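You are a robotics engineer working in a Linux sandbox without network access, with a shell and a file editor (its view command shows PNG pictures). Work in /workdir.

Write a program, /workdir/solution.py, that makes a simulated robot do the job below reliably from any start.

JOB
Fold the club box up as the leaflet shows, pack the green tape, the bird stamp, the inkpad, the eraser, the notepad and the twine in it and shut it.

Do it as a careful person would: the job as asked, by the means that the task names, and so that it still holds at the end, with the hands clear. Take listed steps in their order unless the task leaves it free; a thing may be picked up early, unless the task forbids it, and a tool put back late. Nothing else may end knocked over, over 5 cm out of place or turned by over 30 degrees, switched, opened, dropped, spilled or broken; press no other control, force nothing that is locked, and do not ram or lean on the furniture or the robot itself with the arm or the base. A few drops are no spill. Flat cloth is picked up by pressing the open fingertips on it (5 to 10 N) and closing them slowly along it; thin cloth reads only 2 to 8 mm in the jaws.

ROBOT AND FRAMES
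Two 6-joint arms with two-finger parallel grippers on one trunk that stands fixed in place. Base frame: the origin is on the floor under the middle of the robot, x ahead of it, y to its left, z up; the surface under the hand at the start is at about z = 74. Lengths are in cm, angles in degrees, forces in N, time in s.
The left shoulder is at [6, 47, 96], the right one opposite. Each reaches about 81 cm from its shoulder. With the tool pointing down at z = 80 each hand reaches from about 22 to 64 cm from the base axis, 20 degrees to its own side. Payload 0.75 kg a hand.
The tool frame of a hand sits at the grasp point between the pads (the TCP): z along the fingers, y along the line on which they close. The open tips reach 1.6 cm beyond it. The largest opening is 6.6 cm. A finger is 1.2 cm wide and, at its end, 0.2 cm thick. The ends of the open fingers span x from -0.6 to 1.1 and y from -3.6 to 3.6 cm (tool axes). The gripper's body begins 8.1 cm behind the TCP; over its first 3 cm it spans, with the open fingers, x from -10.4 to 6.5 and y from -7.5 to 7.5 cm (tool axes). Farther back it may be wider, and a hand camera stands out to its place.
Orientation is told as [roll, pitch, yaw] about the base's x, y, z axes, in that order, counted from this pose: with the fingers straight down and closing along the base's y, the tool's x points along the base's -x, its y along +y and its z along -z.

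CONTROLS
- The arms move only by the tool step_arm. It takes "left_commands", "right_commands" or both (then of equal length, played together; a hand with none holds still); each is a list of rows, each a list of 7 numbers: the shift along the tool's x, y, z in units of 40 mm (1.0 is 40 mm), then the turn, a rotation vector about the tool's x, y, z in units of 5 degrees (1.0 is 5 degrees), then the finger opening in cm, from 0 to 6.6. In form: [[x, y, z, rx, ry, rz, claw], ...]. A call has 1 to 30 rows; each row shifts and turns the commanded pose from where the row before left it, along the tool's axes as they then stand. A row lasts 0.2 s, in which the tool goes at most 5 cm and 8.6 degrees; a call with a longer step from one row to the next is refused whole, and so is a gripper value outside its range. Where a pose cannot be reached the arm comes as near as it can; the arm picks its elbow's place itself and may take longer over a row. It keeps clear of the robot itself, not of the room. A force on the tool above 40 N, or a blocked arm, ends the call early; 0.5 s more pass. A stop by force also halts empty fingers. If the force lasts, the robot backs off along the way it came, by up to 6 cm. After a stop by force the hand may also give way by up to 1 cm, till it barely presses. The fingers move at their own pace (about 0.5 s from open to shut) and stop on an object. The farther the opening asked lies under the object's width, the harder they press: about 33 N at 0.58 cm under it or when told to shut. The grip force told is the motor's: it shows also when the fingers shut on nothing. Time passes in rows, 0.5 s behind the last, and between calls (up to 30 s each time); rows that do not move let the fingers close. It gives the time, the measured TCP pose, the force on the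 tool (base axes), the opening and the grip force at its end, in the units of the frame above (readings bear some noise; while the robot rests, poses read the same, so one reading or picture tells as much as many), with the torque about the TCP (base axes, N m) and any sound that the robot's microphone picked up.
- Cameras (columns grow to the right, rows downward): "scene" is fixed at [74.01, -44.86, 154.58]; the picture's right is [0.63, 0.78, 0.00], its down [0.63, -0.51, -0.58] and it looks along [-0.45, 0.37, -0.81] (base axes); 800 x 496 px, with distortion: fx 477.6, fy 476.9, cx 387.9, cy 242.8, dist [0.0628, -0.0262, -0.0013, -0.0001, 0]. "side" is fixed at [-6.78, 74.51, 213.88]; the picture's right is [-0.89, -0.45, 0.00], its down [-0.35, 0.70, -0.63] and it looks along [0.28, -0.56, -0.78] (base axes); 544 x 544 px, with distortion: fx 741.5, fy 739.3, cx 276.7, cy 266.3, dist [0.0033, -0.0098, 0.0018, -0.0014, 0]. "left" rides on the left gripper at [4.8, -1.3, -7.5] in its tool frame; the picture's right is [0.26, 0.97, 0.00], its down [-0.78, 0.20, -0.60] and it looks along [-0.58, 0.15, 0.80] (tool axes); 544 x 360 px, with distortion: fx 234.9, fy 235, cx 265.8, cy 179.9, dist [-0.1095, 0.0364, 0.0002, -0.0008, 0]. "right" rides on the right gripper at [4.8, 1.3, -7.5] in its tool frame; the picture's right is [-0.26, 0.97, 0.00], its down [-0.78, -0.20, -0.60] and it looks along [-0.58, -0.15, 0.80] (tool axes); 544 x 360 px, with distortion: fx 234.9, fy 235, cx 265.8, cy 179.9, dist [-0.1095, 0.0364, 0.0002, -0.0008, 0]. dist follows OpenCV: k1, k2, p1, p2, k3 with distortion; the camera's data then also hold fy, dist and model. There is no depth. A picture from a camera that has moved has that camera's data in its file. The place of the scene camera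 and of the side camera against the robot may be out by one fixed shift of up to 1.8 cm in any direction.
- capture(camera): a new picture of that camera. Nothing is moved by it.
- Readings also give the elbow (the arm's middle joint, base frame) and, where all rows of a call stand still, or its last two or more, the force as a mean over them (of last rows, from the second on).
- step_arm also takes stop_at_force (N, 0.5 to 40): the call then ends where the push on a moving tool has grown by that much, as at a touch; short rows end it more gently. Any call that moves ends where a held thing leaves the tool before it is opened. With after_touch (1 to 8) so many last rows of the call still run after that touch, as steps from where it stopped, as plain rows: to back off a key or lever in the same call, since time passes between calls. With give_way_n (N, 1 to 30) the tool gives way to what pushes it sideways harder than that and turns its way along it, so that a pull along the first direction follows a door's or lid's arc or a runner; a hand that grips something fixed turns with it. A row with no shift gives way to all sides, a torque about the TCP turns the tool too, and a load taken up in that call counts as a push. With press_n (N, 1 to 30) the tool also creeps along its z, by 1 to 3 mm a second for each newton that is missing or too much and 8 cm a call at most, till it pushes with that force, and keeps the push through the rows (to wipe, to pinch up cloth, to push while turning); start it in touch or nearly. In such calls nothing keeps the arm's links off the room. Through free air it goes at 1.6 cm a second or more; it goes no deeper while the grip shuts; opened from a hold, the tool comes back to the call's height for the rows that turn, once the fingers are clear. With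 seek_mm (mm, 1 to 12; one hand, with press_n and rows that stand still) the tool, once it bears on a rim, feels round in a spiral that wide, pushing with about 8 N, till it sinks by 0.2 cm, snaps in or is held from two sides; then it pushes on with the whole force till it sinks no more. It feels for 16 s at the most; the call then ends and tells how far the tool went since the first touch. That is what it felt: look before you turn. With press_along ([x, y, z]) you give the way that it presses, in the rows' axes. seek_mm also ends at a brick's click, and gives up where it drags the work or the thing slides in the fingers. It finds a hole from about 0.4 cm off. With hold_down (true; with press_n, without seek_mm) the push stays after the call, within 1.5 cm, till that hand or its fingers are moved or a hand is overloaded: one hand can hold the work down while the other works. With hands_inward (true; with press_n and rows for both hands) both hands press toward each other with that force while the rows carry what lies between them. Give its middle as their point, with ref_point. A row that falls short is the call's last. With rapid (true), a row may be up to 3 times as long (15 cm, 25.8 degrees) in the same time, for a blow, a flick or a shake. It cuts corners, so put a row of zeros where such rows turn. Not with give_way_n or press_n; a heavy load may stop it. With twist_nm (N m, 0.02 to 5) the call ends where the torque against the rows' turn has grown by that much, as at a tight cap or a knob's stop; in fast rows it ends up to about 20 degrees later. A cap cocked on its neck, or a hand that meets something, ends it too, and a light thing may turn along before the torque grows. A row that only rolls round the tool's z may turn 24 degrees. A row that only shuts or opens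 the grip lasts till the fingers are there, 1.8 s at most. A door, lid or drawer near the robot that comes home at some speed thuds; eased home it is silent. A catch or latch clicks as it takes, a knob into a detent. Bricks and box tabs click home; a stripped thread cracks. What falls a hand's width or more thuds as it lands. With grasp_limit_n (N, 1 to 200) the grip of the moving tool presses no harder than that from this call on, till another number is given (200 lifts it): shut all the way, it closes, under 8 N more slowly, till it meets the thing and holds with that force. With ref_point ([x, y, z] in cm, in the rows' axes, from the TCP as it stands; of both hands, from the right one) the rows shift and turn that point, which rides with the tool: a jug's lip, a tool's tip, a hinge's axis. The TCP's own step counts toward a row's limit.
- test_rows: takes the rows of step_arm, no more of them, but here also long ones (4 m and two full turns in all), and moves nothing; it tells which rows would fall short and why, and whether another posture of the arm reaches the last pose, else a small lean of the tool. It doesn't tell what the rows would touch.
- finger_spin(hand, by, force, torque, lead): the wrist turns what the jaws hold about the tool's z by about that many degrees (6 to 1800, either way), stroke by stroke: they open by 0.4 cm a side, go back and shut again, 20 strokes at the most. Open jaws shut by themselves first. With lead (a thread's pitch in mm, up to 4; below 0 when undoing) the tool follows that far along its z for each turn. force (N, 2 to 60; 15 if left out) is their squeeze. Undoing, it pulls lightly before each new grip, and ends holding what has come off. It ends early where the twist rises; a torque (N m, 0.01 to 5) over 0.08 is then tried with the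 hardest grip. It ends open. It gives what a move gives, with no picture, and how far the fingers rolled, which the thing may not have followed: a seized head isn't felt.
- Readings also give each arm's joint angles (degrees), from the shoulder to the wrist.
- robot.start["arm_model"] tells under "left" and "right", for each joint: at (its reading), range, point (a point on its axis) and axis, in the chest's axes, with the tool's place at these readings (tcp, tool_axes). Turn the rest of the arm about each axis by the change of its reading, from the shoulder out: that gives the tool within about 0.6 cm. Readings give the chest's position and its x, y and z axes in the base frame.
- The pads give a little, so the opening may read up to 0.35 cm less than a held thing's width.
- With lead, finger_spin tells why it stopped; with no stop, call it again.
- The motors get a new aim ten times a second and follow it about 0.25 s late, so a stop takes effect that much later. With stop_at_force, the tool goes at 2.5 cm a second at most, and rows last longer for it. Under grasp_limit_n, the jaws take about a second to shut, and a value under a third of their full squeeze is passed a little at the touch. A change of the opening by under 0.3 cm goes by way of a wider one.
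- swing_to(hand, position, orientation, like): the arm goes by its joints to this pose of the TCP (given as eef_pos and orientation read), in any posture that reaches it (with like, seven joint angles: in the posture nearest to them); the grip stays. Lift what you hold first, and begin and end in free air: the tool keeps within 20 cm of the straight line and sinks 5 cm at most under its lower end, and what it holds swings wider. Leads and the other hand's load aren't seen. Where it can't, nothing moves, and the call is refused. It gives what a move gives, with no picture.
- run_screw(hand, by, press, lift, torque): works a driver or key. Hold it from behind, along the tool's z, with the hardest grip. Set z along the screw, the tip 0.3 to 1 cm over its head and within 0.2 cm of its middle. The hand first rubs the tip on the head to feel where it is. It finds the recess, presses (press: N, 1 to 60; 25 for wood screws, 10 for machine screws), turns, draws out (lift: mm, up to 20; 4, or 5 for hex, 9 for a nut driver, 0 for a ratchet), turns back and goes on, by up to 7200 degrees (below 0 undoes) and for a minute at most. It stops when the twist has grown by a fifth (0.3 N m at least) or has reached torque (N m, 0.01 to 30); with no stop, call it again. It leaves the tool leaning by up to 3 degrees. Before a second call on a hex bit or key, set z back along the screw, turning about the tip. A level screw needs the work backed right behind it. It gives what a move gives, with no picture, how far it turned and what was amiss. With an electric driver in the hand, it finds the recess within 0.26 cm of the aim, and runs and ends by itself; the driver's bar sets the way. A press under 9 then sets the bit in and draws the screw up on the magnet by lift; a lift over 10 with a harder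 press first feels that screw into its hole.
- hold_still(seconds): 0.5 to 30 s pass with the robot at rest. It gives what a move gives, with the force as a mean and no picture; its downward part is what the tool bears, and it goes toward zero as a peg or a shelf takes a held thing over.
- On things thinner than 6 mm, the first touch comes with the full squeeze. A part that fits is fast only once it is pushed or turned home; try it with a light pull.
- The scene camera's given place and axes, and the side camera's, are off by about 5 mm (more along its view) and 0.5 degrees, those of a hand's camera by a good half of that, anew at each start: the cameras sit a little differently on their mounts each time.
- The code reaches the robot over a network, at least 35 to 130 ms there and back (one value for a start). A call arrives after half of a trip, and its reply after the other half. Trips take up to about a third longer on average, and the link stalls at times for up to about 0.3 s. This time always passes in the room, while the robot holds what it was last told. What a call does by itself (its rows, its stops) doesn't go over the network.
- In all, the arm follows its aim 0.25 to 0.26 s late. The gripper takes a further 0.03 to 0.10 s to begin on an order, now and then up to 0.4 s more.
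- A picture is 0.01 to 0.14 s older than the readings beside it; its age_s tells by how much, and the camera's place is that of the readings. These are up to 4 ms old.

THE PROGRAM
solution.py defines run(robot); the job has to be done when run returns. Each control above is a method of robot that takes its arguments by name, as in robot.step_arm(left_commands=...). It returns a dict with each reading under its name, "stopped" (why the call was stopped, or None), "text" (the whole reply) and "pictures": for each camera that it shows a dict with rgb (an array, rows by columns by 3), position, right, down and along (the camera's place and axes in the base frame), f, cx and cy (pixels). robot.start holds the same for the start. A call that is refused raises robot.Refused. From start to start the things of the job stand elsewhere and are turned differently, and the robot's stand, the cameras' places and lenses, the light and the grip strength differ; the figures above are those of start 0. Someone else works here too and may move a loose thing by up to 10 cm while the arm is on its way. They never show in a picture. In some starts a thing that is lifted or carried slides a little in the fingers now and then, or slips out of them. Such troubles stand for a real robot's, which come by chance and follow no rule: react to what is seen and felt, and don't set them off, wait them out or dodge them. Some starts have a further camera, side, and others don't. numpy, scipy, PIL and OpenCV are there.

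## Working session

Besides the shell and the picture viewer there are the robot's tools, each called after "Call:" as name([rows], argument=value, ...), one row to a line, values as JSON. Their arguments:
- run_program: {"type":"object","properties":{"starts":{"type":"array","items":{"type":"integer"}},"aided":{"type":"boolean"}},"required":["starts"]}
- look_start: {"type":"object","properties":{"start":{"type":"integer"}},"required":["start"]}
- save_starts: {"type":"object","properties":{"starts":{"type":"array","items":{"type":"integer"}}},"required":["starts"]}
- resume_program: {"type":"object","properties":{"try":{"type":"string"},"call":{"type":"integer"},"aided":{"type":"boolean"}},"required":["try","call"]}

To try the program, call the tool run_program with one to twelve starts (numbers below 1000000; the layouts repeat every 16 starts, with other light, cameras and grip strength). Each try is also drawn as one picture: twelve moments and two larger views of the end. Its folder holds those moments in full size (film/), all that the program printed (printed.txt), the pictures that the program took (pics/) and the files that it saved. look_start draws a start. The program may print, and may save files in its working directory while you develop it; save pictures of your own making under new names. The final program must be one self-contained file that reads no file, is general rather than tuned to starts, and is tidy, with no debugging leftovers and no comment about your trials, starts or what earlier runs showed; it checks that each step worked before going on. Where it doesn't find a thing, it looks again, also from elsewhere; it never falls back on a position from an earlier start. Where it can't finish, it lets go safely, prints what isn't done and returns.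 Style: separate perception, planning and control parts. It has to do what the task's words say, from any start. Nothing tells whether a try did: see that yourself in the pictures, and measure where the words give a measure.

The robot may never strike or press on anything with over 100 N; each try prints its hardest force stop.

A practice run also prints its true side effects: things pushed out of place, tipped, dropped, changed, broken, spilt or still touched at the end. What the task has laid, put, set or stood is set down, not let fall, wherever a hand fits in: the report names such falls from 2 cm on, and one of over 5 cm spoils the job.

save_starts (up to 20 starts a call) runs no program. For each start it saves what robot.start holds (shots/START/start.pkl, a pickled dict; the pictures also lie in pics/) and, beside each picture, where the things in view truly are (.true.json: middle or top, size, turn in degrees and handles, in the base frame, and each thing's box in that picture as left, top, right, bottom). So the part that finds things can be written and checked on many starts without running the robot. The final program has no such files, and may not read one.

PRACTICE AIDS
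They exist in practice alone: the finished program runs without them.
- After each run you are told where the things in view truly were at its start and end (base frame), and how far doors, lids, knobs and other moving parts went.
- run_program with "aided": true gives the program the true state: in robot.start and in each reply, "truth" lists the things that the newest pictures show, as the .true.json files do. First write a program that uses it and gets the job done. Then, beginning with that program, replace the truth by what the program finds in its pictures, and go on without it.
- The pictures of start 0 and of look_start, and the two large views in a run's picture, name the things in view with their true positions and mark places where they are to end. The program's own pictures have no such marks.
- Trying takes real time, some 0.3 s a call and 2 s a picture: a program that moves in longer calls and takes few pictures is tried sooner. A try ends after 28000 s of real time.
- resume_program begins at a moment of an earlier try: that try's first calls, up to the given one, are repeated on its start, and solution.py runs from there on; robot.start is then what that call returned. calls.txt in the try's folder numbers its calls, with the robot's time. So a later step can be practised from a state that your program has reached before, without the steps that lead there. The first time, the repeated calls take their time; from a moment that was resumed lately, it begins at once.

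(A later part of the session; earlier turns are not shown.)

```bash
cd /workdir; cat lib/world.py; cat lib/watch.py; cat lib/card.py
```

```text
from collections import namedtuple
from vision import *
from kin import *

# ---------------------------------------------------------------------------------------------
# Perception: the box, and where the cameras and the fingertips truly are
# ---------------------------------------------------------------------------------------------
HANDS = ("left", "right")
Fit = namedtuple("Fit", "agreement share x P lying")


def shapes(crease):
    """The angles to try for a crease; with the lid and the inner wall go the creases that carry them."""
    if crease == "lid":
        return [{"back": back, "lid": lid} for back in np.arange(30.0, 95, 4) for lid in np.arange(0.0, 95, 4)]
    if crease == "inner":
        rolled = [(top, max(0.0, top - 25) * share) for top in np.arange(0.0, 85, 9) for share in (0.0, 0.6)] + [(81.0, 70.0), (81.0, 99.0)]
        return [{"front": front, "top": top, "inner": inner} for front in np.arange(0.0, 95, 5) for top, inner in set(rolled)]
    return [{crease: angle} for angle in np.arange(-28.0 if "ear" in crease else 0.0, 125.0, 3.5)]


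class World:
    """What is known of the box, its creases and the errors of arms and cameras, with covariance."""
    BOX, ANGLES = slice(0, 6), slice(6, 20)
    ERRORS = {"left": slice(20, 38), "right": slice(38, 56), "scene": slice(56, 62), "side": slice(62, 68)}
    ARM_SPREAD = [1.0, 1.0, 1.0, 3.0, 2.0, 3.5] + [0.25] * 3 + [0.3] * 3 + [0.06] * 3 + [0.35] * 3
    CAMERA_SPREAD = [1.1] * 3 + [0.5] * 3
    PICTURE_SPREAD = vec(0.04, 0.04, 0.04, 0.12, 0.12, 0.12)

    def __init__(self, start):
        chest = vec(*start["chest position"])
        self.kinematics = {h: Kinematics(start["arm_model"][h], chest) for h in HANDS}
        self.x = np.zeros(68)
        self.x[2] = TABLE
        spread = [2, 2, 0.01, 0.03, 0.03, 5] + [0.05] * len(HINGES) + 2 * self.ARM_SPREAD + 2 * self.CAMERA_SPREAD
        self.P = np.diag(np.square(spread, dtype=float))
        self.mount, self.shift = {}, {}
        self.lying = "floor"              # the panel that lies on the table
        self.locked = ()                  # the creases that the tabs hold fast
        self.yaw_range = 180              # how far the box may have turned unseen

    def set_mount(self, hand, picture, reading):
        self.mount[hand] = inverse(tool_pose(reading, hand) @ TIP) @ picture.stated
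        self.shift[hand] = mount_shift(picture, self.mount[hand], reading[hand + "_gripper_width"])

    @property
    def box(self):
        return self.box_pose(self.x)

    @staticmethod
    def box_pose(x):
        return pose(x[:3], turn(Z, x[5]) @ turn(Y, x[4]) @ turn(X, x[3]))

    @property
    def angles(self):
        return dict(zip(HINGES, self.x[self.ANGLES]))

    def frames(self, x=None):
        x = self.x if x is None else x
        return self.frames_at(self.box_pose(x), dict(zip(HINGES, x[self.ANGLES])))

    def frames_at(self, box, angles):
        """The panels' frames; box is the pose of the panel that lies on the table."""
        return panel_frames(box @ inverse(panel_frames(np.eye(4), angles)[self.lying]), angles)

    def expect(self, name, angle, spread):
        """Forget a crease's angle and expect another."""
        i = 6 + HINGES.index(name)
        self.x[i] = angle
        self.P[i, :] = self.P[:, i] = 0
        self.P[i, i] = spread ** 2

    def lock(self, angles):
        """Note that these creases stay at these angles from now on."""
        self.locked = tuple(angles)
        for name, angle in angles.items():
            self.expect(name, angle, 1.5)

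    def put(self, box):
        """Note that the box has been moved to a pose."""
        self.x[:3] = box[:3, 3]
        self.x[3:6] = Rot.from_matrix(box[:3, :3]).as_euler("xyz", degrees=True)

    def loosen(self, shift=0.0, yaw=0.0, angles=None):
        """Allow for the box and its creases having moved."""
        for i, spread in ((0, shift), (1, shift), (5, yaw)):
            self.P[i, i] += spread ** 2
        for name, spread in (angles or {}).items():
            self.P[(6 + HINGES.index(name),) * 2] += spread ** 2

    def _corrections(self, hand, x):
        e = x[self.ERRORS[hand]]
        middle = vec(35, 0, TABLE)
        R = from_rotvec(e[9:12])
        return e[:6], pose(e[6:9] + middle - R @ middle, R), TIP @ pose(e[12:15], from_rotvec(e[15:18]))

    def tip(self, hand, q, x=None):
        """The true pose of the fingertips at these joint readings."""
        offsets, before, after = self._corrections(hand, self.x if x is None else x)
        return before @ self.kinematics[hand].forward(q + offsets)[0] @ after

    def joints_for(self, hand, tip, q):
        """The joint readings at which the fingertips truly have this pose; None if out of reach."""
        offsets, before, after = self._corrections(hand, self.x)
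        solved = self.kinematics[hand].solve(inverse(before) @ tip @ inverse(after), q + offsets)
        return None if solved is None else solved - offsets

    def attach(self, picture, q=None):
        """Note the arm's posture in a hand camera's picture."""
        if picture.camera in HANDS:
            stated_tool = picture.stated @ inverse(TIP @ self.mount[picture.camera])
            solved = self.kinematics[picture.camera].solve(stated_tool, q)
            picture.q = q if solved is None else solved

    def camera_pose(self, picture, x=None):
        x = self.x if x is None else x
        name = picture.camera
        if name in HANDS:
            return self.tip(name, picture.q, x) @ pose(self.shift[name]) @ self.mount[name]
        e = x[self.ERRORS[name]]
        return pose(picture.stated[:3, 3] + e[:3], from_rotvec(e[3:]) @ picture.stated[:3, :3])

    def search_box(self, pictures):
        """The likeliest places (x, y, yaw) of the box in its present shape, by where the pictures are pink."""
        frames = self.frames_at(np.eye(4), self.angles)
        points = np.vstack([apply(frames[name], SURFACES[name]) for name in NAMES])
        levels = np.round(points[:, 2] / 1.5).astype(int)
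        margin, grid = 60, TABLE_GRID
        evidence = [(p, p.lit * np.where(p.pink > 0, 1 - 0.6 * p.glare, -1)) for p in pictures]
        views = {level: np.pad(sum(p.from_above(self.camera_pose(p), image, grid, 1.5 * level) for p, image in evidence), margin)
                 for level in set(levels)}
        places = []
        for yaw in self.x[5] + np.arange(-self.yaw_range, self.yaw_range, 4):
            cells = np.round(points @ turn(Z, yaw).T / grid.cell).astype(int) + margin
            score = sum(views[level][i:i + grid.shape[0], j:j + grid.shape[1]] for (i, j, _), level in zip(cells, levels))
            (x, y), value = grid.best(score)
            places.append((value, x, y, wrap(yaw)))
        places.sort(reverse=True)
        rival = next(place for place in places if abs(wrap(place[3] - places[0][3])) > self.yaw_range / 3)
        return [places[0][1:], rival[1:]]

    def find_box(self, pictures):
        """Look for the box all over the table. Returns the share of its edges that is then found."""
        x, P, fits = self.x.copy(), self.P.copy(), []
        for place in self.search_box(pictures):
            self.x, self.P = x.copy(), P.copy()
            self.x[[0, 1, 5]] = place
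            self.loosen(2.0, 5.0)
            prior = self.x.copy(), self.P.copy()
            fits.append((self.update(pictures), *prior))
        _, self.x, self.P = max(fits, key=lambda fit: fit[0])
        return self.fit(pictures)

    def agreement(self, views, frames, subset=None):
        """How many of the edges that these frames predict are found in the views, less those that are missing."""
        offsets, total = np.arange(-2.5, 2.6, 0.5), 0.0
        for picture, camera_pose in views:
            edges = Edges(picture, camera_pose, frames, subset)
            strength, visible = edges.strengths(picture, offsets)
            found = (strength * np.exp(-(offsets / 3) ** 2)).max(1) > 1
            total += np.where(found, 1.0, -1.0 * visible[:, len(offsets) // 2]) @ np.where(edges.silhouette, 1.0, 0.5)
        return total

    def scan(self, pictures, crease):
        """The angles at which the edges of what a crease carries are best seen in the pictures."""
        options, views = shapes(crease), [(p, self.camera_pose(p)) for p in pictures]
        first = next(iter(options[0]))
        subset = None if first == self.lying else np.flatnonzero(np.isin(EDGE_PANEL, CARRIED[first]))

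        def worth(shape):
            change = sum(abs(angle - self.angles[name]) for name, angle in shape.items())
            return self.agreement(views, self.frames_at(self.box, {**self.angles, **shape}), subset) - min(change, 30) / 10
        return max(options, key=worth)

    def rate(self, pictures, share):
        return Fit(self.agreement([(p, self.camera_pose(p)) for p in pictures], self.frames()), share, self.x, self.P, self.lying)

    def follow_box(self, pictures, creases=()):
        """Fit the box anew; these creases may have any angle. Returns the share of its edges that is found."""
        x, P = self.x.copy(), self.P.copy()
        fits = [self.rate(pictures, self.fit(pictures))]
        if fits[0].share < 0.65:
            self.x, self.P = x.copy(), P.copy()
            fits.append(self.rate(pictures, self.find_box(pictures)))
        best = max(fits, key=lambda fit: fit.agreement)
        for lying in ("floor", "back") if "back" in creases and best.share < 0.85 else (best.lying,):
            self.x, self.lying = best.x, lying
            scanned = {name: angle for crease in creases for name, angle in self.scan(pictures, crease).items()}
            if lying != best.lying or any(abs(angle - self.angles[name]) > 5 for name, angle in scanned.items()):
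                self.x, self.P = np.r_[best.x[self.BOX], x[6:]], P.copy()
                self.loosen(0.5, 2.0)
                for name, angle in scanned.items():
                    self.expect(name, angle, 4)
                fits.append(self.rate(pictures, self.fit(pictures)))
        _, share, self.x, self.P, self.lying = max(fits, key=lambda fit: fit.agreement)
        return share

    def fit(self, pictures):
        """Update the state from those pictures in which the box's edges are matched. Returns their share."""
        prior, pictures = (self.x.copy(), self.P.copy()), list(pictures)
        while pictures:
            share = self.update(pictures)
            shares = [(edges.found.sum() + 6) / ((edges.visible | edges.found).sum() + 6) for edges in self.edges]
            if min(shares) > 0.5:
                return share
            self.x, self.P = prior[0].copy(), prior[1].copy()
            del pictures[int(np.argmin(shares))]
        return 0.0

    @staticmethod
    def _twists(function, x, indices):
        """Spatial velocity of a pose per unit of each of these state entries."""
        back, twists = inverse(function(x)), []
        for i in indices:
            moved = x.copy()
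            moved[i] += 1e-3
            D = (function(moved) @ back - np.eye(4)) / 1e-3
            twists.append([*D[:3, 3], D[2, 1], D[0, 2], D[1, 0]])
        return np.array(twists)

    def _linearise(self, picture, x, own):
        """The seen edges of a picture, and how they shift with the state and the picture's own error."""
        def camera(state, error=own):
            return self.camera_pose(picture, state) @ pose(error[:3], from_rotvec(error[3:]))
        frames = self.frames(x)
        edges = Edges(picture, camera(x), frames)
        wrench = np.hstack([edges.gradient, np.cross(edges.points, edges.gradient)])
        J = np.zeros((len(wrench), len(x)))
        J[:, :6] = wrench @ self._twists(self.box_pose, x, range(6)).T
        for i, name in enumerate(HINGES):
            parent, point, axis, _ = PANELS[name]
            w = np.radians(frames[parent][:3, :3] @ axis)
            twist = np.r_[np.cross(apply(frames[parent], vec(*point, CARD / 2)), w), w]
            J[:, 6 + i] = (wrench @ twist) * (np.isin(edges.panel, CARRIED[name]) - float(name == self.lying))
        errors = self.ERRORS[picture.camera]
        J[:, errors] = -wrench @ self._twists(camera, x, range(errors.start, errors.stop)).T
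        return edges, J, -wrench @ self._twists(lambda error: camera(x, error), own, range(6)).T

    def update(self, pictures):
        """Fit the state to the box's edges in these pictures. Returns the share of edges found."""
        size, count = len(self.x), len(pictures)
        prior = np.r_[self.x, np.zeros(6 * count)]
        covariance = np.zeros((len(prior),) * 2)
        covariance[:size, :size] = self.P
        covariance[size:, size:] = np.diag(np.tile(self.PICTURE_SPREAD ** 2, count))
        information = np.linalg.inv(covariance)
        state = prior.copy()
        for limit in (40, 28, 20, 14, 9, 6, 4, 3, 2.5, 2.5):
            rows, misses, scales, report = [], [], [], []
            for k, picture in enumerate(pictures):
                own = slice(size + 6 * k, size + 6 * k + 6)
                edges, J_state, J_own = self._linearise(picture, state[:size], state[own])
                J = np.zeros((len(J_state), len(state)))
                J[:, :size], J[:, own] = J_state, J_own
                reach = np.clip(2.5 * np.sqrt(((J @ covariance) * J).sum(1)), 2.5, limit)
                offsets = np.arange(-limit, limit + 0.01, 0.5)
                strength, visible = edges.strengths(picture, offsets)
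                score = np.minimum(strength, 2 + 0.2 * strength) * np.exp(-0.7 * (offsets / reach[:, None]) ** 2)
                score[:, 1:-1] *= (strength[:, 1:-1] >= strength[:, :-2]) & (strength[:, 1:-1] >= strength[:, 2:])
                score *= (np.abs(offsets) <= reach[:, None]) & (strength > 1)
                best = score[:, 1:-1].argmax(1) + 1
                row = np.arange(len(best))
                a, b, c = (strength[row, best + d] for d in (-1, 0, 1))
                miss = offsets[best] + 0.25 * np.clip((a - c) / (a - 2 * b + c - 1e-9), -1, 1)
                found = score[row, best] > 0
                weight = np.where(edges.silhouette, 1.0, 0.6)[found] / 1.3
                rows.append(J[found] * weight[:, None])
                misses.append(miss[found] * weight)
                scales.append(np.maximum(0.7, reach[found] / 4) * weight)
                edges.visible, edges.found = visible[:, len(offsets) // 2], found & (np.abs(miss) < 1.5)
                report.append(edges)
            J, miss, scale = np.vstack(rows), np.concatenate(misses), np.concatenate(scales)
            step = np.zeros(len(state))
            for _ in range(6):
                weight = 1 / (1 + ((miss - J @ step) / scale) ** 2) / np.maximum(1, scale)
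                H = information + J.T @ (J * weight[:, None])
                step = np.linalg.solve(H, J.T @ (weight * miss) + information @ (prior - state))
            state += step
        self.x, self.P = state[:size], np.linalg.inv(H)[:size, :size]
        self.P = (self.P + self.P.T) / 2
        self.edges = report
        return sum(e.found.sum() for e in report) / max(1, sum((e.visible | e.found).sum() for e in report))
from motion import *


class Watcher:
    """Takes the pictures, from where they are needed, and keeps what is known up to date."""
    REST = {"left": pose((32, 20, TABLE + 14), aim(25, -70, -60)), "right": pose((33, -32, TABLE + 14), aim(20, 70, 55))}
    SURVEY = [(((30, 2, 13), aim(25, -65, -60)), ((33, -26, 13), aim(15, 60, 50))),
              (((27, 22, 16), aim(0, 0, 0)), ((27, -36, 16), aim(0, 0, 0))),
              (((43, 18, 14), aim(10, -20, 0)), ((44, -32, 14), aim(10, 20, 0))),
              (((34, 2, 10), aim(25, -70, 20)), ((36, -20, 10), aim(15, 60, -20)))]
    CLOSE_VIEWS = [(((-3, 10, 10), aim(30, -70, -60)), ((0, -12, 10), aim(10, 60, 0))),
                   (((-1, 8, 4), aim(35, -70, 0)), ((-2, -14, 5), aim(0, 0, 50))),
                   (((0, 12, 5), aim(12, -90, 0)), ((0, -11, 5), aim(0, 0, 0)))]

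    def __init__(self, world, mover, start):
        self.world, self.mover, self.things = world, mover, make_things()
        self.fixed = [camera for camera in start["pictures"] if camera not in HANDS]
        self.first = [Picture(camera, data) for camera, data in start["pictures"].items()]
        for picture in self.first:
            if picture.camera in HANDS:
                world.set_mount(picture.camera, picture, start)
                world.attach(picture, mover.arms[picture.camera].q)

    def pictures(self, *cameras):
        return [self.mover.picture(camera) for camera in cameras or (*HANDS, *self.fixed)]

    def survey(self):
        """Find the box and the things from several sides. Returns the heights of what stands on the table."""
        pictures = self.first
        found = self.world.find_box(pictures) > 0.6
        for views in self.SURVEY:
            self.mover.swing({hand: pose(vec(*p) + TABLE * Z, R) for hand, (p, R) in zip(HANDS, views)}, OPEN)
            new = self.pictures(*HANDS) if found and views is not self.SURVEY[1] else self.pictures()
            found = self.world.follow_box(new) > 0.6
            pictures = pictures + new
            MARK(self, "survey", found)
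        if not found:
            raise Trouble("the box was not found")
        self.world.yaw_range = 60
        heights = height_map(self.world, pictures)
        level = ring_mean(np.float32(heights < 2.5), TABLE_GRID, 2.6, 4.5)[TABLE_GRID.index(SEARCH_GRID.xy)]
        self.ground = ramp(level, 0.3, 0.75) * ramp(-heights[TABLE_GRID.index(SEARCH_GRID.xy)], -16, -8)
        for thing in self.things:
            if not self.search(thing, pictures):
                self.look_round_for(thing)
        return heights

    def vacant(self, thing, grid):
        """The cells that no other thing lies on."""
        cells = np.ones(grid.shape, bool)
        for other in self.things:
            if other is not thing and other.place is not None:
                cells &= np.linalg.norm(grid.xy - other.place, axis=2) > 1.8
        return cells

    def search(self, thing, pictures, least=0.4):
        """Look for a thing all over the table."""
        place, score = SEARCH_GRID.best(search_thing(self.world, thing, pictures)[0] * self.ground * self.vacant(thing, SEARCH_GRID))
        MARK(self, "search", thing.name, place, score)
        if score > least:
            thing.place, thing.yaw = place, None
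        return score > least

    def look_round_for(self, thing):
        """Look for a thing from one place after another, above the open lid."""
        pictures = []
        for views in self.SURVEY:
            self.mover.swing({hand: pose((*p[:2], TABLE + 17), R) for hand, (p, R) in zip(HANDS, views)}, OPEN)
            pictures += self.pictures()
            if self.search(thing, pictures, 0.55) or (views is self.SURVEY[-1] and self.search(thing, pictures, 0.3)):
                return self.mover.swing(self.REST)
        raise Trouble(f"the {thing.name} was not found")

    def locate(self, thing, hand):
        """Measure a thing's place and turn with the camera of a hand that hovers over it."""
        picture, grid = self.mover.picture(hand), Grid(thing.place - 13, thing.place + 13, 0.1)
        camera_pose = self.world.camera_pose(picture)
        score, clear = thing.likeness(picture, camera_pose, grid)
        score = cv2.GaussianBlur(score * (0.3 + 0.7 * clear), (0, 0), 2) * self.vacant(thing, grid)
        place, score = grid.best(score * (1 - np.linalg.norm(grid.xy - thing.place, axis=2) / 40))
        place, yaw, share = thing.fit_outline(picture, camera_pose, place)
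        MARK(self, "locate", thing.name, place, yaw, score, share)
        seen = score > 0.25 and share > 0.35 and score + share > 1.0
        if seen:
            thing.place, thing.yaw = place, yaw
        return seen

    def track_things(self, pictures):
        """Notice things that are no longer where they were."""
        for thing in (thing for thing in self.things if thing.in_box is None):
            grid = Grid(thing.place - 14, thing.place + 14, 0.16)
            score, weight = search_thing(self.world, thing, pictures, grid)
            place, best = grid.best(score * self.vacant(thing, grid) * self.ground[SEARCH_GRID.index(grid.xy)])
            here = grid.index(thing.place)
            if best > 0.6 and score[here] < 0.2 and weight[here] > 0.8 and np.linalg.norm(place - thing.place) > 2:
                thing.place, thing.yaw = place, None
                MARK(self, "moved", thing.name, place, best)

    def look(self, *creases, cameras=(), shift=0.4, yaw=1.5):
        """Measure the box anew; the creases named may have any angle."""
        world = self.world
        world.loosen(shift, yaw, {name: 1.5 for name, angle in world.angles.items() if abs(angle) > 2 and name not in world.locked})
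        pictures = self.pictures(*cameras)
        share = world.follow_box(pictures, [name for name in creases if name not in world.locked])
        MARK(self, "look", share, creases)
        for thing in self.things:
            if thing.in_box is not None:
                thing.ride(world.box)
        if not cameras:
            self.track_things(pictures)
        return share > 0.6

    def calibrate(self):
        """Look at the flat blank from close by, to learn where the fingertips truly are."""
        for views in self.CLOSE_VIEWS:
            self.mover.swing({hand: self.world.box @ pose(*view) for hand, view in zip(HANDS, views)}, OPEN)
            self.look(cameras=HANDS, shift=0.0, yaw=0.0)
from geo import *

# ---------------------------------------------------------------------------------------------
# The box: its blank in the box frame (x from the front wall to the lid, y to the left, z up)
# ---------------------------------------------------------------------------------------------
CARD = 0.15                       # thickness
HALF_X, HALF_Y = 5.67, 9.15       # the floor, to its creases
EAR_X, WALL, WALL_TOP, LID = 5.31, 4.5, 0.66, 10.28
WING_Y = 8.67


def mirrored(half):
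    return half + [(x, -y) for x, y in reversed(half)]


def make_panels():
    """name: (parent, point of the crease, axis of the fold, outline in the flat blank)."""
    x1, x2, x3, x4 = HALF_X + WALL, HALF_X + WALL + WALL_TOP, HALF_X + WALL + LID, 15.1
    panels = {
        "floor": (None, None, None, mirrored([(-HALF_X, HALF_Y), (-EAR_X, HALF_Y), (EAR_X, HALF_Y), (HALF_X, HALF_Y)])),
        "front": ("floor", (-HALF_X, 0), Y, mirrored([(-x1, 8.85), (-x1, HALF_Y), (-HALF_X, HALF_Y)])),
        "top": ("front", (-x1, 0), Y, mirrored([(-x2, 8.85), (-x1, 8.85)])),
        "inner": ("top", (-x2, 0), Y, mirrored([(-x4, 3.4), (-15.35, 3.5), (-15.35, 6.6), (-x4, 6.7), (-x4, 8.6), (-x2, 8.85)])),
        "back": ("floor", (HALF_X, 0), -Y, mirrored([(HALF_X, HALF_Y), (x1, HALF_Y), (x1, WING_Y)])),
        "lid": ("back", (x1, 0), -Y, mirrored([(x1, WING_Y), (10.5, WING_Y), (19.8, WING_Y), (x3, WING_Y), (x3, 8.25)])),
        "flap": ("lid", (x3, 0), -Y, mirrored([(x3, 8.25), (24.15, 7.1)])),
    }
    for s, tag in ((1, "+"), (-1, "-")):
        def sided(points):
            return [(x, s * y) for x, y in points]
        panels["side" + tag] = ("floor", (0, s * HALF_Y), s * X, sided(
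            [(-EAR_X, HALF_Y), (-EAR_X, 9.42), (-EAR_X, 13.5), (-EAR_X, 13.68), (EAR_X, 13.68), (EAR_X, 13.5), (EAR_X, 9.42), (EAR_X, HALF_Y)]))
        panels["front ear" + tag] = ("side" + tag, (-EAR_X, 0), Y, sided(
            [(-EAR_X, 9.42), (-11.13, 9.42), (-11.13, 12.55), (-9.05, 13.5), (-EAR_X, 13.5)]))
        panels["back ear" + tag] = ("side" + tag, (EAR_X, 0), -Y, sided(
            [(EAR_X, 9.42), (10.62, 9.42), (10.62, 12.5), (8.5, 13.5), (EAR_X, 13.5)]))
        panels["wing" + tag] = ("lid", (0, s * WING_Y), s * X, sided(
            [(10.5, WING_Y), (11.15, 10.02), (12.7, 11.35), (14.85, 12.43), (18.4, 12.43), (19.8, WING_Y)]))
    return panels


PANELS = make_panels()
NAMES = list(PANELS)
HINGES = NAMES[1:]
OUTLINES = {n: np.array([(x, y, CARD / 2) for x, y in p[3]]) for n, p in PANELS.items()}
SLOTS = [[(-5.17, s * 3.15), (-4.77, s * 3.15), (-4.77, s * 6.95), (-5.17, s * 6.95)] for s in (1, -1)]


def panel_frames(base, angles):
    """For each panel the transform that takes it from the flat blank to where it is."""
    frames = {"floor": base}
    for name in HINGES:
        parent, point, axis, _ = PANELS[name]
        frames[name] = frames[parent] @ about(vec(*point, CARD / 2), axis, angles.get(name, 0.0))
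    return frames


def inside(outline, points):
    """Which of the points (x, y) lie inside the outline."""
    a, b = outline[:, :2], np.roll(outline[:, :2], -1, 0)
    x, y = points[:, :1], points[:, 1:2]
    with np.errstate(divide="ignore", invalid="ignore"):
        crossing = ((a[:, 1] > y) != (b[:, 1] > y)) & (x < a[:, 0] + (y - a[:, 1]) * (b[:, 0] - a[:, 0]) / (b[:, 1] - a[:, 1]))
    return crossing.sum(1) % 2 == 1


def edge_samples(step=0.45):
    """Points along all edges: panel, point, outward normal, and the panel beyond a crease (or -1)."""
    rows = []
    loops = [(i, OUTLINES[n], 1) for i, n in enumerate(NAMES)]
    loops += [(0, np.array([(x, y, CARD / 2) for x, y in slot]), -1) for slot in SLOTS]
    for index, outline, sign in loops:
        for a, b in zip(outline, np.roll(outline, -1, 0)):
            length = np.linalg.norm(b - a)
            if length < 0.6:
                continue
            normal = np.cross(unit(b - a), Z)
            if inside(outline, ((a + b) / 2 + 0.02 * normal)[None])[0] == (sign > 0):
                normal = -normal
            count = max(1, int(length / step))
            for t in (np.arange(count) + 0.5) / count:
                point = a + t * (b - a)
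                beyond = [j for j, n in enumerate(NAMES)
                          if sign > 0 and j != index and inside(OUTLINES[n], (point + 0.03 * normal)[None])[0]]
                rows.append((index, point, normal, beyond[0] if beyond else -1))
    return [np.array(column) for column in zip(*rows)]


EDGE_PANEL, EDGE_POINT, EDGE_NORMAL, EDGE_BEYOND = edge_samples()


def carried_by(hinge):
    """Indices of the panels that turn with a crease."""
    return [NAMES.index(hinge)] + [i for n in HINGES if PANELS[n][0] == hinge for i in carried_by(n)]


CARRIED = {name: carried_by(name) for name in HINGES}


def surface_samples(name, step=1.4):
    """Points spread over a panel."""
    outline = OUTLINES[name]
    low, high = outline.min(0), outline.max(0)
    counts = np.maximum(1, np.round((high - low)[:2] / step)).astype(int)
    x, y = (low[i] + (np.arange(n) + 0.5) / n * (high - low)[i] for i, n in enumerate(counts))
    points = np.stack(np.meshgrid(x, y, [CARD / 2]), -1).reshape(-1, 3)
    return points[inside(outline, points)]


SURFACES = {name: surface_samples(name) for name in NAMES}
```

```bash
cd /workdir; cat lib/things.py; cat lib/pack.py; cat lib/shape.py; cat lib/rig.py; cat lib/dev.py
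```

```text
from scipy.ndimage import distance_transform_edt
from world import *

# ---------------------------------------------------------------------------------------------
# Perception: the things to pack, and what stands on the table
# ---------------------------------------------------------------------------------------------


def ring(grid, inner, outer):
    """A mask of the cells between two radii."""
    n = int(outer / grid.cell)
    radius = grid.cell * np.hypot(*np.mgrid[-n:n + 1, -n:n + 1])
    return ((radius >= inner) & (radius <= outer)).astype(np.uint8)


def ring_mean(image, grid, inner, outer):
    mask = ring(grid, inner, outer)
    return cv2.filter2D(image, -1, mask / np.float32(mask.sum()), borderType=cv2.BORDER_REPLICATE)


def bare_wood(picture):
    return (np.abs(picture.warm + 0.05 * picture.glare) < 0.09) & (np.abs(picture.cool) < 0.13) & (picture.light > np.log(30))


def bare_card(picture):
    return (picture.pink > 0) & (picture.cool < 0.6) & (picture.warm < 0.3) & (picture.light > np.log(30))


COLOURS = {
    "green": lambda p: ramp(-p.warm - 0.7 * np.abs(p.cool), 0.05, 0.12) * (1 - p.glare),
    "blue": lambda p: ramp(p.cool, 0.5, 0.65) * ramp(-p.warm, 0.2, 0.3),
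    "yellow": lambda p: np.maximum(
        ramp(-p.cool - p.warm, 0.1, 0.22) * ramp(-p.cool, -0.03, 0.05) * ramp(-np.abs(p.warm + 0.11), -0.16, -0.1),
        ramp(-p.warm, 0.09, 0.125) * ramp(-p.cool, -0.24, -0.17) * ramp(p.light, 5.1, 5.25)),
    "purple": lambda p: ramp(p.cool, 0.45, 0.62) * ramp(p.warm, -0.12, -0.02),
    "wood": lambda p: ramp(-np.abs(p.warm + 0.1 * p.glare), -0.22, -0.14) * ramp(-np.abs(p.cool), -0.3, -0.2),
}


class Thing:
    """A thing to pack. Its top has a colour between two radii, or else is wooden with a dark mark."""

    def __init__(self, name, size, is_round, colour, radii):
        self.name, self.size, self.is_round, self.colour, self.radii = name, vec(*size), is_round, colour, radii
        self.radius = self.size[0] / 2 if is_round else np.hypot(*size[:2]) / 2
        self.place = self.yaw = self.in_box = None

    def stow(self, box):
        """Note that it lies in the box, and goes wherever the box goes."""
        self.in_box = inverse(box) @ pose((*self.place, TABLE), turn(Z, self.yaw or 0))

    def ride(self, box):
        T = box @ self.in_box
        self.place, self.yaw = T[:2, 3], None if self.yaw is None else yaw_of(T)

    def likeness(self, picture, camera_pose, grid):
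        """For each cell how much it looks like this thing's middle, and how clear the view of it is."""
        def above(image, fill=0.0):
            return picture.from_above(camera_pose, image, grid, self.size[2], fill)
        colour, (inner, outer) = above(COLOURS[self.colour](picture)), self.radii
        if self.colour == "wood":
            light = above(picture.light) - 5
            mean, square = (ring_mean(image, grid, outer + 0.3, outer + 0.6) for image in (light, light ** 2))
            rim = mean - 1.5 * np.sqrt(np.maximum(square - mean ** 2, 0))
            score = ramp(rim - ring_mean(light, grid, inner, outer), 0.0, 0.2) * ring_mean(colour, grid, outer + 0.3, outer + 0.7) ** 2
        else:
            score = ring_mean(colour, grid, inner, outer) - 2 * ring_mean(colour, grid, self.radius + 0.9, self.radius + 1.6)
            score -= ring_mean(colour, grid, 0, inner - 0.4) if inner else 0
        clear = ring_mean(above(bare_wood(picture) | bare_card(picture)), grid, self.radius + 0.6, self.radius + 1.6)
        return np.maximum(score, 0), ramp(clear, 0.3, 0.7) * (1 - 0.8 * ring_mean(above(picture.glare), grid, 0, 1.5))

    def outline(self, count=40):
        """Points round the top, and the outward normals there."""
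        if self.is_round:
            normals = np.array([turn(Z, a)[:2, 0] for a in np.linspace(0, 360, count, endpoint=False)])
            return normals * self.radius, normals
        normals = np.repeat([(1, 0), (0, 1), (-1, 0), (0, -1)], count // 4, 0)
        along = np.tile(np.linspace(-0.85, 0.85, count // 4), 4)[:, None] * normals[:, ::-1]
        return (normals + along) * self.size[:2] / 2, normals

    def surface(self):
        """Points on its sides and top; while its turn is unknown, on the cylinder that holds it."""
        rim = self.outline(32)[0] @ turn(Z, self.yaw or 0)[:2, :2].T
        if self.yaw is None:
            rim *= self.radius / np.linalg.norm(rim, axis=1)[:, None]
        layers = ((1, 0.15), (1, 0.45), (1, 0.75), (1, 1), (0.7, 1), (0.35, 1))
        return np.vstack([np.c_[self.place + size * rim, np.full(len(rim), TABLE + level * self.size[2])] for size, level in layers])

    def fit_outline(self, picture, camera_pose, near):
        """The place and turn, close to near, at which the top's outline lies best on edges, and the share that does."""
        grid, reach = Grid(near - 4.5, near + 4.5, 0.05), 16
        views = [cv2.GaussianBlur(picture.from_above(camera_pose, image, grid, self.size[2]), (0, 0), 1.2)
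                 for image in (picture.light, picture.warm, picture.cool)]
        slopes = np.array([np.gradient(view, grid.cell) for view in views])
        likeness = self.likeness(picture, camera_pose, grid)[0]
        i, j = grid.index(near)
        window = np.s_[i - reach:i + reach + 1, j - reach:j + reach + 1]
        points, normals = self.outline()
        fits = []
        for yaw in [0] if self.is_round else np.arange(0, 180, 2.0):
            R = turn(Z, yaw)[:2, :2]
            share = 0.0
            for (a, b), normal in zip(np.round(points @ R.T / grid.cell).astype(int), normals @ R.T):
                part = slopes[:, :, i + a - reach:i + a + reach + 1, j + b - reach:j + b + reach + 1]
                across, along = (np.linalg.norm(part[:, 0] * n[0] + part[:, 1] * n[1], axis=0) for n in (normal, (-normal[1], normal[0])))
                share = share + np.tanh(np.maximum(across - along, 0) / 0.7) / len(points)
            score = share + 0.5 * likeness[window]
            cell = np.unravel_index(np.argmax(score), score.shape)
            fits.append((score[cell], grid.xy[window][cell], yaw, share[cell]))
        return max(fits, key=lambda fit: fit[0])[1:]


def make_things():
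    return [Thing("green tape", (3.6, 3.6, 1.8), True, "green", (1.35, 1.8)),
            Thing("bird stamp", (3.6, 2.8, 2.0), False, "wood", (0.38, 0.72)),
            Thing("inkpad", (3.3, 3.3, 1.9), False, "purple", (0, 1.6)),
            Thing("eraser", (4.2, 2.2, 1.6), False, "blue", (0, 1.0)),
            Thing("notepad", (4.0, 4.0, 1.6), False, "yellow", (0, 1.9)),
            Thing("twine", (3.2, 3.2, 2.0), True, "wood", (0, 0.24))]


SEARCH_GRID = Grid((12, -62), (76, 46), 0.16)


def search_thing(world, thing, pictures, grid=SEARCH_GRID):
    """How much each cell looks like the thing's place over all pictures, and how well it is seen."""
    votes, weights = 0.0, 0.4
    for picture in pictures:
        score, clear = thing.likeness(picture, world.camera_pose(picture), grid)
        slack = 0.4 if picture.camera in HANDS else 0.7
        weight = clear * (1.0 if picture.camera in HANDS else 0.5)
        votes, weights = votes + weight * cv2.dilate(score, ring(grid, 0, slack)) ** 2, weights + weight
    return np.sqrt(cv2.GaussianBlur(votes / weights, (0, 0), 0.3 / grid.cell)), weights


def footprint(frames, grid=TABLE_GRID):
    """The cells over which the box lies."""
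    cells = np.zeros(grid.shape, np.uint8)
    for name, frame in frames.items():
        cv2.fillPoly(cells, [np.stack(grid.index(apply(frame, OUTLINES[name]))[::-1], 1).astype(np.int32)], 1)
    return cells > 0


def distance_to(cells, grid=TABLE_GRID):
    return distance_transform_edt(~cells) * grid.cell


def height_map(world, pictures):
    """How high something may stand on each cell: a view of bare table shows the way to it to be empty."""
    views = [(p, world.camera_pose(p), cv2.erode(bare_wood(p) * p.lit, np.ones((5, 5), np.uint8))) for p in pictures]
    heights = np.full(TABLE_GRID.shape, 40.0, np.float32)
    for height in (30, 24, 20, 16, 13, 10, 8, 6, 4.5, 3, 2, 1, 0):
        heights[sum(p.from_above(camera_pose, image, TABLE_GRID, height) for p, camera_pose, image in views) > 0.9] = height
    heights[distance_to(footprint(world.frames())) < 1.6] = 0
    return cv2.medianBlur(heights, 3)
from collections import Counter
from watch import *


class Packer:
    """The hand movements that pick the things up and put them down."""
    HOVER = pose((0, 0, -7))

    def __init__(self, world, mover, watcher, planner):
        self.world, self.mover, self.watcher, self.planner = world, mover, watcher, planner
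        self.tries = Counter()

    def rest(self, hand):
        start = self.mover.aimed(hand)
        if gap(start, Watcher.REST[hand])[0] > 2:
            self.mover.move(hand, pose((*start[:2, 3], max(start[2, 3], TABLE + 10)), start[:3, :3]), free=True)
            self.mover.swing({hand: Watcher.REST[hand]}, OPEN)

    def hover(self, thing, grasp):
        """Bring the open fingers over a thing. Returns whether that was only a small move."""
        mover, hand = self.mover, grasp.hand
        target = holding(thing.place, grasp.heading, grasp.lean) @ self.HOVER
        distance, angle = gap(mover.aimed(hand), target)
        self.rest(OTHER[hand])
        if distance > 6 or angle > 60:
            start = mover.aimed(hand)
            if start[2, 3] < TABLE + 10:
                mover.move(hand, pose((*start[:2, 3], TABLE + 11), start[:3, :3]), free=True)
            mover.swing({hand: pose((*target[:2, 3], TABLE + 11), target[:3, :3])}, OPEN)
        mover.move(hand, target, free=True)
        return distance < 2.5 and angle < 50

    def approach(self, thing, plan):
        """Hover over a thing till it has been measured from there. Returns the transfer that plan gives."""
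        measured = settled = False
        for _ in range(8):
            self.planner.set_obstacles(thing)
            transfer = plan(thing)
            if transfer is None:
                raise Trouble(f"the {thing.name} cannot be reached")
            MARK(self, "plan", thing.name, transfer)
            if (self.hover(thing, transfer.grasp) and measured) or settled:
                return transfer
            before = thing.place if measured else np.inf
            measured = self.watcher.locate(thing, transfer.grasp.hand)
            settled = measured and np.linalg.norm(thing.place - before) < 0.8
            if not measured:
                self.rest(transfer.grasp.hand)
                if not self.watcher.search(thing, self.watcher.pictures(), 0.55):
                    self.watcher.look_round_for(thing)
        raise Trouble(f"the {thing.name} could not be measured")

    def move_thing(self, thing, plan):
        """Pick a thing up and set it down where plan says; then see where it lies."""
        transfer = self.approach(thing, plan)
        if transfer.slot and self.planner.is_packed(thing):
            return
        mover, grasp, hand = self.mover, transfer.grasp, transfer.grasp.hand
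        arm, way = mover.arms[hand], self.planner.carry_way(thing, transfer)
        try:
            mover.place(hand, holding(thing.place, grasp.heading, grasp.lean), grasp.opening, 7, 0.15)
            mover.set_grip(hand, SHUT)
            MARK(self, "gripped", thing.name, arm.width)
            if arm.width < 1.0:
                raise Trouble(f"the {thing.name} was missed")
            mover.carrying = True
            mover.follow({hand: mover.joint_path(hand, mover.line(hand, way[:1], 6) + way[1:])}, free=True)
            if arm.width < 1.0:
                raise Trouble(f"the {thing.name} slipped out")
            mover.place(hand, way[-1], within=0.15)
            mover.move(hand, holding(transfer.place, transfer.heading, grasp.lean, -0.3 if transfer.slot else -0.45), speed=5)
            MARK(self, "down", thing.name, arm.width)
            mover.set_grip(hand, min(OPEN, arm.width + 1.0))
            thing.place = transfer.place
        except Trouble as trouble:
            print(trouble)
            thing.place = mover.tip(hand)[:2, 3]
            mover.set_grip(hand, min(OPEN, max(arm.width + 1.0, 3.0)))
        mover.carrying, thing.yaw = False, None
        mover.move(hand, pose(2 * Z) @ mover.aimed(hand) @ self.HOVER, free=True)
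        mover.set_grip(hand, OPEN)
        if not self.watcher.locate(thing, hand):
            self.rest(hand)
            self.watcher.search(thing, self.watcher.pictures(), 0.55)

    def clear_the_way(self):
        """Set aside the things that lie where the box is to be folded, as far as that can be done."""
        planner = self.planner
        while True:
            zone = planner.work_zone()
            things = [thing for thing in planner.in_the_way() if self.tries[thing.name] < 4]
            if not things:
                break
            thing = min(things, key=lambda thing: (self.tries[thing.name], planner.side_of(thing), -zone[TABLE_GRID.index(thing.place)]))
            self.tries[thing.name] += 1
            try:
                self.move_thing(thing, lambda thing: planner.to_parking(thing, zone))
            except Trouble as trouble:
                print(trouble)
                MARK(self, "trouble", trouble)
        for hand in HANDS:
            self.rest(hand)

    def pack(self, thing):
        """Put a thing into the box, or on a handier spot where it cannot go there at once."""
        self.move_thing(thing, lambda thing: self.planner.to_slot(thing) or self.planner.to_handier_spot(thing))
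        for hand in HANDS:
            self.rest(hand)
from card import *

# ---------------------------------------------------------------------------------------------
# The gripper's shape, in the tip frame (origin between the fingertips, z along the fingers)
# ---------------------------------------------------------------------------------------------
FINGER_LENGTH = 7.0
BODY = [((-3.1, -7.5, -12.6), (2.9, 7.5, -9.6)), ((2.9, -3.0, -11.1), (5.9, 3.0, -9.0)),
        ((-11.2, -2.7, -15.6), (-3.1, 2.7, -11.1)), ((-3.5, -3.3, -23.0), (3.0, 3.3, -12.6))]


def block_points(low, high, step):
    """Points on the faces of a block, or on the sides of a rectangle."""
    axes = [np.linspace(a, b, int((b - a) / step) + 2) for a, b in zip(low, high)]
    points = np.stack(np.meshgrid(*axes), -1).reshape(-1, len(low))
    return points[((points == low) | (points == high)).any(1)]


def finger_surface(step):
    """Points on the finger on the +y side when the jaws are shut."""
    rows = []
    for back in np.arange(0, FINGER_LENGTH, step):
        low, high = vec(-0.47 - 0.356 * back, 0.097 * back), vec(0.48 + 0.203 * back, min(0.28 + 0.426 * back, 2.7))
        section = block_points(low, high, step * (1 + 0.4 * back))
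        rows.append(np.c_[section, np.full(len(section), -back)])
    return np.vstack(rows)


FINGER = finger_surface(0.1)
CARRIAGE = block_points((-2.9, 0.3, -9.6), (2.3, 2.7, -FINGER_LENGTH), 0.8)
BODY_POINTS = np.vstack([block_points(low, high, 0.9) for low, high in BODY])


def finger_points(opening, side, points=FINGER):
    return (points + [0, opening / 2, 0]) * [1, side, 1]


def hand_points(opening):
    finger = np.vstack([FINGER[::5], CARRIAGE])
    return np.vstack([finger_points(opening, 1, finger), finger_points(opening, -1, finger), BODY_POINTS])


def outline_distance(outline, points):
    """How far points (x, y) lie outside an outline."""
    a = outline[:, :2]
    d = np.roll(a, -1, 0) - a
    offset = points[:, None, :2] - a
    t = np.clip((offset * d).sum(2) / ((d * d).sum(1) + 1e-9), 0, 1)
    return np.linalg.norm(offset - t[..., None] * d, axis=2).min(1) * ~inside(outline, points)


def panel_distance(name, frame, points):
    local = apply(inverse(frame), points)
    return np.hypot(outline_distance(OUTLINES[name], local), np.maximum(np.abs(local[:, 2] - CARD / 2) - CARD / 2, 0))


def crease_frame(name):
    """A crease in the flat blank: x out along its panel, z up; folding turns x toward z."""
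    _, point, axis, _ = PANELS[name]
    out = np.cross(Z, axis)
    return pose(vec(*point, CARD / 2), np.stack([out, np.cross(Z, out), Z], 1))


def pushed_angle(name, points, near):
    """The angle to which points, given in the frame of the parent panel, push a panel from behind."""
    crease = crease_frame(name)
    x, y, z = apply(inverse(crease), points).T
    radius = np.hypot(x, z)
    angle = near + wrap(np.degrees(np.arctan2(z, x) + np.arcsin(np.minimum(CARD / 2 / radius, 1))) - near)
    touching = inside(OUTLINES[name], apply(crease, np.c_[radius, y, 0 * y]))
    return angle[touching].max() if touching.any() else -np.inf
"""development harness for the whole job"""
from dev import *
from job import *
import geo, builtins
T0=time.time(); LIMIT=[900]
class Watchdog(BaseException): pass
SHORT={'green tape':'tape','bird stamp':'stamp'}
def fmt(x):
    if isinstance(x,Transfer): g=x.grasp; return '%s h%.0f l%d w%.1f o%.1f -> %s h%.0f %s'%(g.hand[0],g.heading,g.lean,g.width,g.opening,np.round(x.place,1),x.heading,x.slot or '')
    if isinstance(x,np.ndarray): return str(np.round(x,1))
    if isinstance(x,(float,np.floating)): return '%.2f'%x if abs(x)<10 else '%.0f'%x
    return str(SHORT.get(x,x) if isinstance(x,str) else x)
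class TLink(Link):
    def __init__(s,robot,calls=0):
        super().__init__(robot,calls); s.T={t['name']:t for t in s.truth or []}
    def __getattr__(s,n):
        f=super().__getattr__(n)
        def g(**k):
            if time.time()-T0>LIMIT[0]: log('WATCHDOG'); raise Watchdog()
            r=f(**k)
            for t in r.get('truth') or []: s.T[t['name']]=t
            return r
        return g
Mover.__getstate__=lambda s:{k:v for k,v in s.__dict__.items() if k not in('robot','reading')}
Watcher.__getstate__=lambda s:{k:v for k,v in s.__dict__.items() if k not in('first',)}
class Rig:
    def __init__(s,robot,resume=None,keep=True):
        s.keep=keep; s.last={}
        geo.HOOK[0]=s.mark; builtins.print_=print
        if resume:
            s.job,calls,T=pickle.load(open(ckfile(resume),'rb')); s.link=TLink(robot,calls); s.link.T={**T,**s.link.T}; s.job.mover.robot=s.link; s.job.mover.reading=robot.start
        else: s.link=TLink(robot); s.job=Job(s.link)
        s.W,s.M=s.job.world,s.job.mover
        old=s.job.watcher.pictures
        def pictures(*c):
            s.pics=old(*c); s.prior=pickle.dumps(s.W); return s.pics
        s.pictures=pictures; s.job.watcher.pictures=pictures
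    def ck(s,name):
        del s.job.watcher.pictures; pickle.dump((s.job,s.link.calls,s.link.T),open(name+'.ck','wb')); s.job.watcher.pictures=s.pictures
        log('CK',name,s.link.calls,'t=%.0f'%s.link.last.get('time_s',0),'wall %.0f cpu %.0f'%(time.time()-T0,time.process_time()))
    def tang(s): return {SH[n[9:]]:t['now'] for n,t in s.link.T.items() if 'now' in t and n[9:] in SH}
    def mark(s,who,tag,*a):
        W=s.W; t=s.link.T.get('club box'); A=s.tang(); n=s.link.calls
        if tag in('look','survey'):
            d=[]
            if t and not t.get('tilt',0)>3: d=np.round([W.x[0]-t['centre'][0],W.x[1]-t['centre'][1],wrap(W.x[5]-t['yaw']-90)],1)
            log(n,tag,''.join(p.camera[:2] for p in s.pics),fmt(a[0]),fmt(W.x[[0,1,5]]),'err',d,' '.join('%s:%.0f/%.0f'%(k,W.angles[k],A.get(k,-99)) for k in HINGES if (len(a)>1 and k in a[1]) or abs(W.angles[k]-A.get(k,W.angles[k]))>5))
            if s.keep: pickle.dump((s.prior,s.pics,a[1:],s.link.T),open('look%03d.pk'%n,'wb'))
        elif tag in HANDS:
            arm=s.M.arms[tag]; Bi=inverse(W.box); new={k:v for k,v in A.items() if abs(v-s.last.get(k,0))>2.5}; s.last.update(new)
            log(n,*map(fmt,a),tag[0],np.round((Bi@s.M.tip(tag))[:3,3],1),'F',(Bi[:3,:3]@arm.force).round().astype(int),'w',arm.width,'|',t and '%s %s %s'%(t['centre'][:2],t['yaw']+90,t['tilt'] or ''),' '.join('%s=%.0f'%kv for kv in new.items()))
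        else:
            tr=s.link.T.get(a[0]) if a and isinstance(a[0],str) else None
            log(n,tag,*map(fmt,a),*(['|',tr['centre'],tr.get('yaw'),tr.get('tilt') or ''] if tr and tag!='plan' else []))
    def run(s,first,last):
        steps=s.job.steps()
        for i in range(first,last+1):
            try: steps[i][1]()
            except Trouble as e:
                A=s.tang(); g=lambda k:A.get(k,0); log('FAILED',steps[i][0],e,A)
                ok={2:min(g('side+'),g('side-'))>72,3:min(g(k) for k in HINGES if 'ear' in k)>75,4:g('front')>30,5:g('inner')>95,6:g('back')>30,7:g('flap')>50,8:min(g('wing+'),g('wing-'))>78}.get(i)
                if not ok: raise
                for k,v in A.items(): s.W.expect(k,v,3)
                s.job.folder.rest_both(); s.job.watcher.look()
            s.ck('s%d'%i)
def ckfile(resume):
    import glob
    run,name=resume.split('/'); return '/workdir/runs/%s_start%d/%s.ck'%(run,startno(),name)
"""development harness: logging, checkpoints, overlays"""
import sys, os, pickle, time, traceback
from motion import *
from PIL import Image
np.set_printoptions(precision=2,suppress=True,linewidth=200)
SH={'left side':'side+','right side':'side-','left front ear':'front ear+','right front ear':'front ear-','left back ear':'back ear+','right back ear':'back ear-','front wall':'front','wall top':'top','inner wall':'inner','back wall':'back','lid':'lid','lid flap':'flap','left lid wing':'wing+','right lid wing':'wing-'}
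def log(*a):
    with open('log.txt','a') as f: print(*[np.round(x,2) if isinstance(x,(float,np.floating)) else x for x in a],file=f)
def _gs(p): return {k:v for k,v in p.__dict__.items() if k in ('camera','rgb','height','width','f','centre','dist','stated','q','pose')}
def _ss(p,d): p.__dict__.update(d); p._measure_colours()
Picture.__getstate__=_gs; Picture.__setstate__=_ss
def _wgs(w): return {k:v for k,v in w.__dict__.items() if k!='edges'}
World.__getstate__=_wgs
class Link:
    def __init__(s,robot,calls=0): s._r=robot; s.calls=calls; s.start=robot.start; s.Refused=robot.Refused; s.truth=robot.start.get('truth'); s.last=robot.start
    def __getattr__(s,n):
        if n.startswith('_'): raise AttributeError(n)
        def f(**k):
            s.calls+=1; r=getattr(s._r,n)(**k); s.truth=r.get('truth',s.truth)
            if 'time_s' in r: s.last=r
            if r.get('stopped') or any('out of reach' in key for key in r): log('   STOP',s.calls,[l[:260] for l in r['text'].split('\n') if 'stop' in l or 'reach' in l or 'note' in l])
            for key in r:
                if 'sound' in key or 'heard' in key or 'microphone' in key: log('   SOUND',key,r[key])
            return r
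        return f
def tstr(link):
    o=[]
    for t in link.truth or []:
        if t['name']=='club box': o.append('box %s %s t%s'%(t['centre'],t['yaw'],t['tilt']))
        elif 'now' in t and abs(t['now'])>.4: o.append('%s=%.0f'%(SH.get(t['name'][9:],t['name']),t['now']))
    return ' '.join(o)
def tang(link): return {SH[t['name'][9:]]:t['now'] for t in link.truth or [] if 'now' in t and t['name'][9:] in SH}
def overlay(W,p,e=None,k=1):
    im=p.rgb.copy()
    if k!=1: im=cv2.resize(im,None,fx=k,fy=k,interpolation=cv2.INTER_CUBIC)
    if e is None: e=Edges(p,W.camera_pose(p),W.frames()); e.found=e.visible=np.ones(len(e.pixels),bool)
    for u,f,v,s in zip(e.pixels,e.found,e.visible,e.silhouette):
        cv2.circle(im,(int((u[0]+.5)*k),int((u[1]+.5)*k)),1,((0,150,0) if s else (0,0,255)) if f else (255,0,0) if v else (120,120,120),-1)
    return im
def aim(tilt,az,yaz):
    a=np.radians(az); return turn([np.sin(a),-np.cos(a),0],tilt)@turn(Z,yaz)@TOOL_DOWN
class Dev:
    def __init__(s,robot,resume=None):
        if resume:
            s.W,arms,calls=pickle.load(open('/workdir/runs/%s.ck'%resume,'rb')); s.link=Link(robot,calls)
            s.M=Mover.__new__(Mover); s.M.robot,s.M.world,s.M.arms,s.M.reading=s.link,s.W,arms,robot.start; return
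        s.link=Link(robot); st=robot.start; s.W=W=World(st); s.M=Mover(s.link,W,st)
        pics=[Picture(c,p) for c,p in st['pictures'].items()]
        for p in pics:
            if p.camera in HANDS: log('mount',W.set_mount(p.camera,p,st),W.shift[p.camera]); W.attach(p,s.M.arms[p.camera].q)
        t=[t for t in st['truth'] if t['name']=='club box'][0]; W.x[:2]=t['centre'][:2]; W.x[5]=t['yaw']+90
        W.P[0,0]=W.P[1,1]=.05**2; W.P[5,5]=.3**2
        log('fit',W.update(pics),W.x[:6])
    def ck(s,name):
        pickle.dump((s.W,s.M.arms,s.link.calls),open(name+'.ck','wb')); log('CK',name,s.link.calls)
    def B(s,p,R=None): return s.W.box@pose(p,R)
    def st(s,h,tag=''):
        a=s.M.arms[h]; Bi=inverse(s.W.box)
        log(s.link.calls,tag,h[0],'tip',(Bi@s.M.tip(h))[:3,3],'F',Bi[:3,:3]@a.force,'w',a.width,'|',tstr(s.link))
    def look(s,*cams,fit=True):
        ps=[s.M.picture(c) for c in cams]
        pickle.dump((s.W,ps,s.link.truth),open('look%03d.pk'%s.link.calls,'wb'))
        if fit:
            q=s.W.update(ps); log(s.link.calls,'look',cams,q,s.W.x[:6],{k:round(v) for k,v in s.W.angles.items() if abs(v)>.5},'|',tstr(s.link))
        for i,p in enumerate(ps): Image.fromarray(overlay(s.W,p,s.W.edges[i]) if fit else p.rgb).save('o%03d_%s.png'%(s.link.calls,p.camera))
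        return ps
def guard(f):
    def run(robot):
        try: f(robot)
        except BaseException: log("ERR",[(f.name,f.lineno) for f in traceback.extract_tb(sys.exc_info()[2])],traceback.format_exc().strip().split("\n")[-1][:300])
    return run
def startno(): return int(os.getcwd().split('start')[-1].split('_')[0].split('/')[0])
def tbox(link):
    t=[t for t in link.truth or [] if t['name']=='club box']
    return t[0] if t else None
def record(d):
    """log command minus reading and joint torques after each follow"""
    M=d.M; old=M.follow; data=[]
    def follow(paths,*a,**k):
        old(paths,*a,**k)
        for h in paths:
            arm=M.arms[h]; T,J=arm.kinematics.jacobian(arm.q); r=M.reading
            tau=np.degrees(J[:3]).T@np.array(r[h+'_force'])/100+J[3:].T@np.array(r[h+'_ft_torque'])
            data.append((h,arm.command-arm.q,tau,arm.q.copy()))
        pickle.dump(data,open('stiff.pk','wb'))
    M.follow=follow
from shape import *
from scipy.spatial import cKDTree
def clear(W,hands,skip=()):
    """design check: hands = {name:(tip pose, opening)}"""
    out=[]; P={h:apply(T,hand_points(w)) for h,(T,w) in hands.items()}; F=W.frames()
    for h,p in P.items():
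        T=hands[h][0]; wrist=apply(T,[-.6,0,-21.6]); nb=len(BODY_POINTS)
        plat=np.hypot(np.maximum(p[:,0]-17,0),np.maximum(p[:,2]-83.3,0)).min()
        ds={n:panel_distance(n,F[n],p).min() for n in NAMES if n not in skip}
        out.append('%s reach %.0f plat %.1f low %.2f body %.1f %s'%(h[0],np.linalg.norm(wrist-W.kinematics[h].shoulder),plat,p[:,2].min()-74,p[-nb:,2].min()-74,' '.join('%s:%.1f'%(n,v) for n,v in ds.items() if v<.8)))
    if len(P)==2: out.append('hands %.1f'%cKDTree(P['left']).query(P['right'])[0].min())
    return ' | '.join(out)
```

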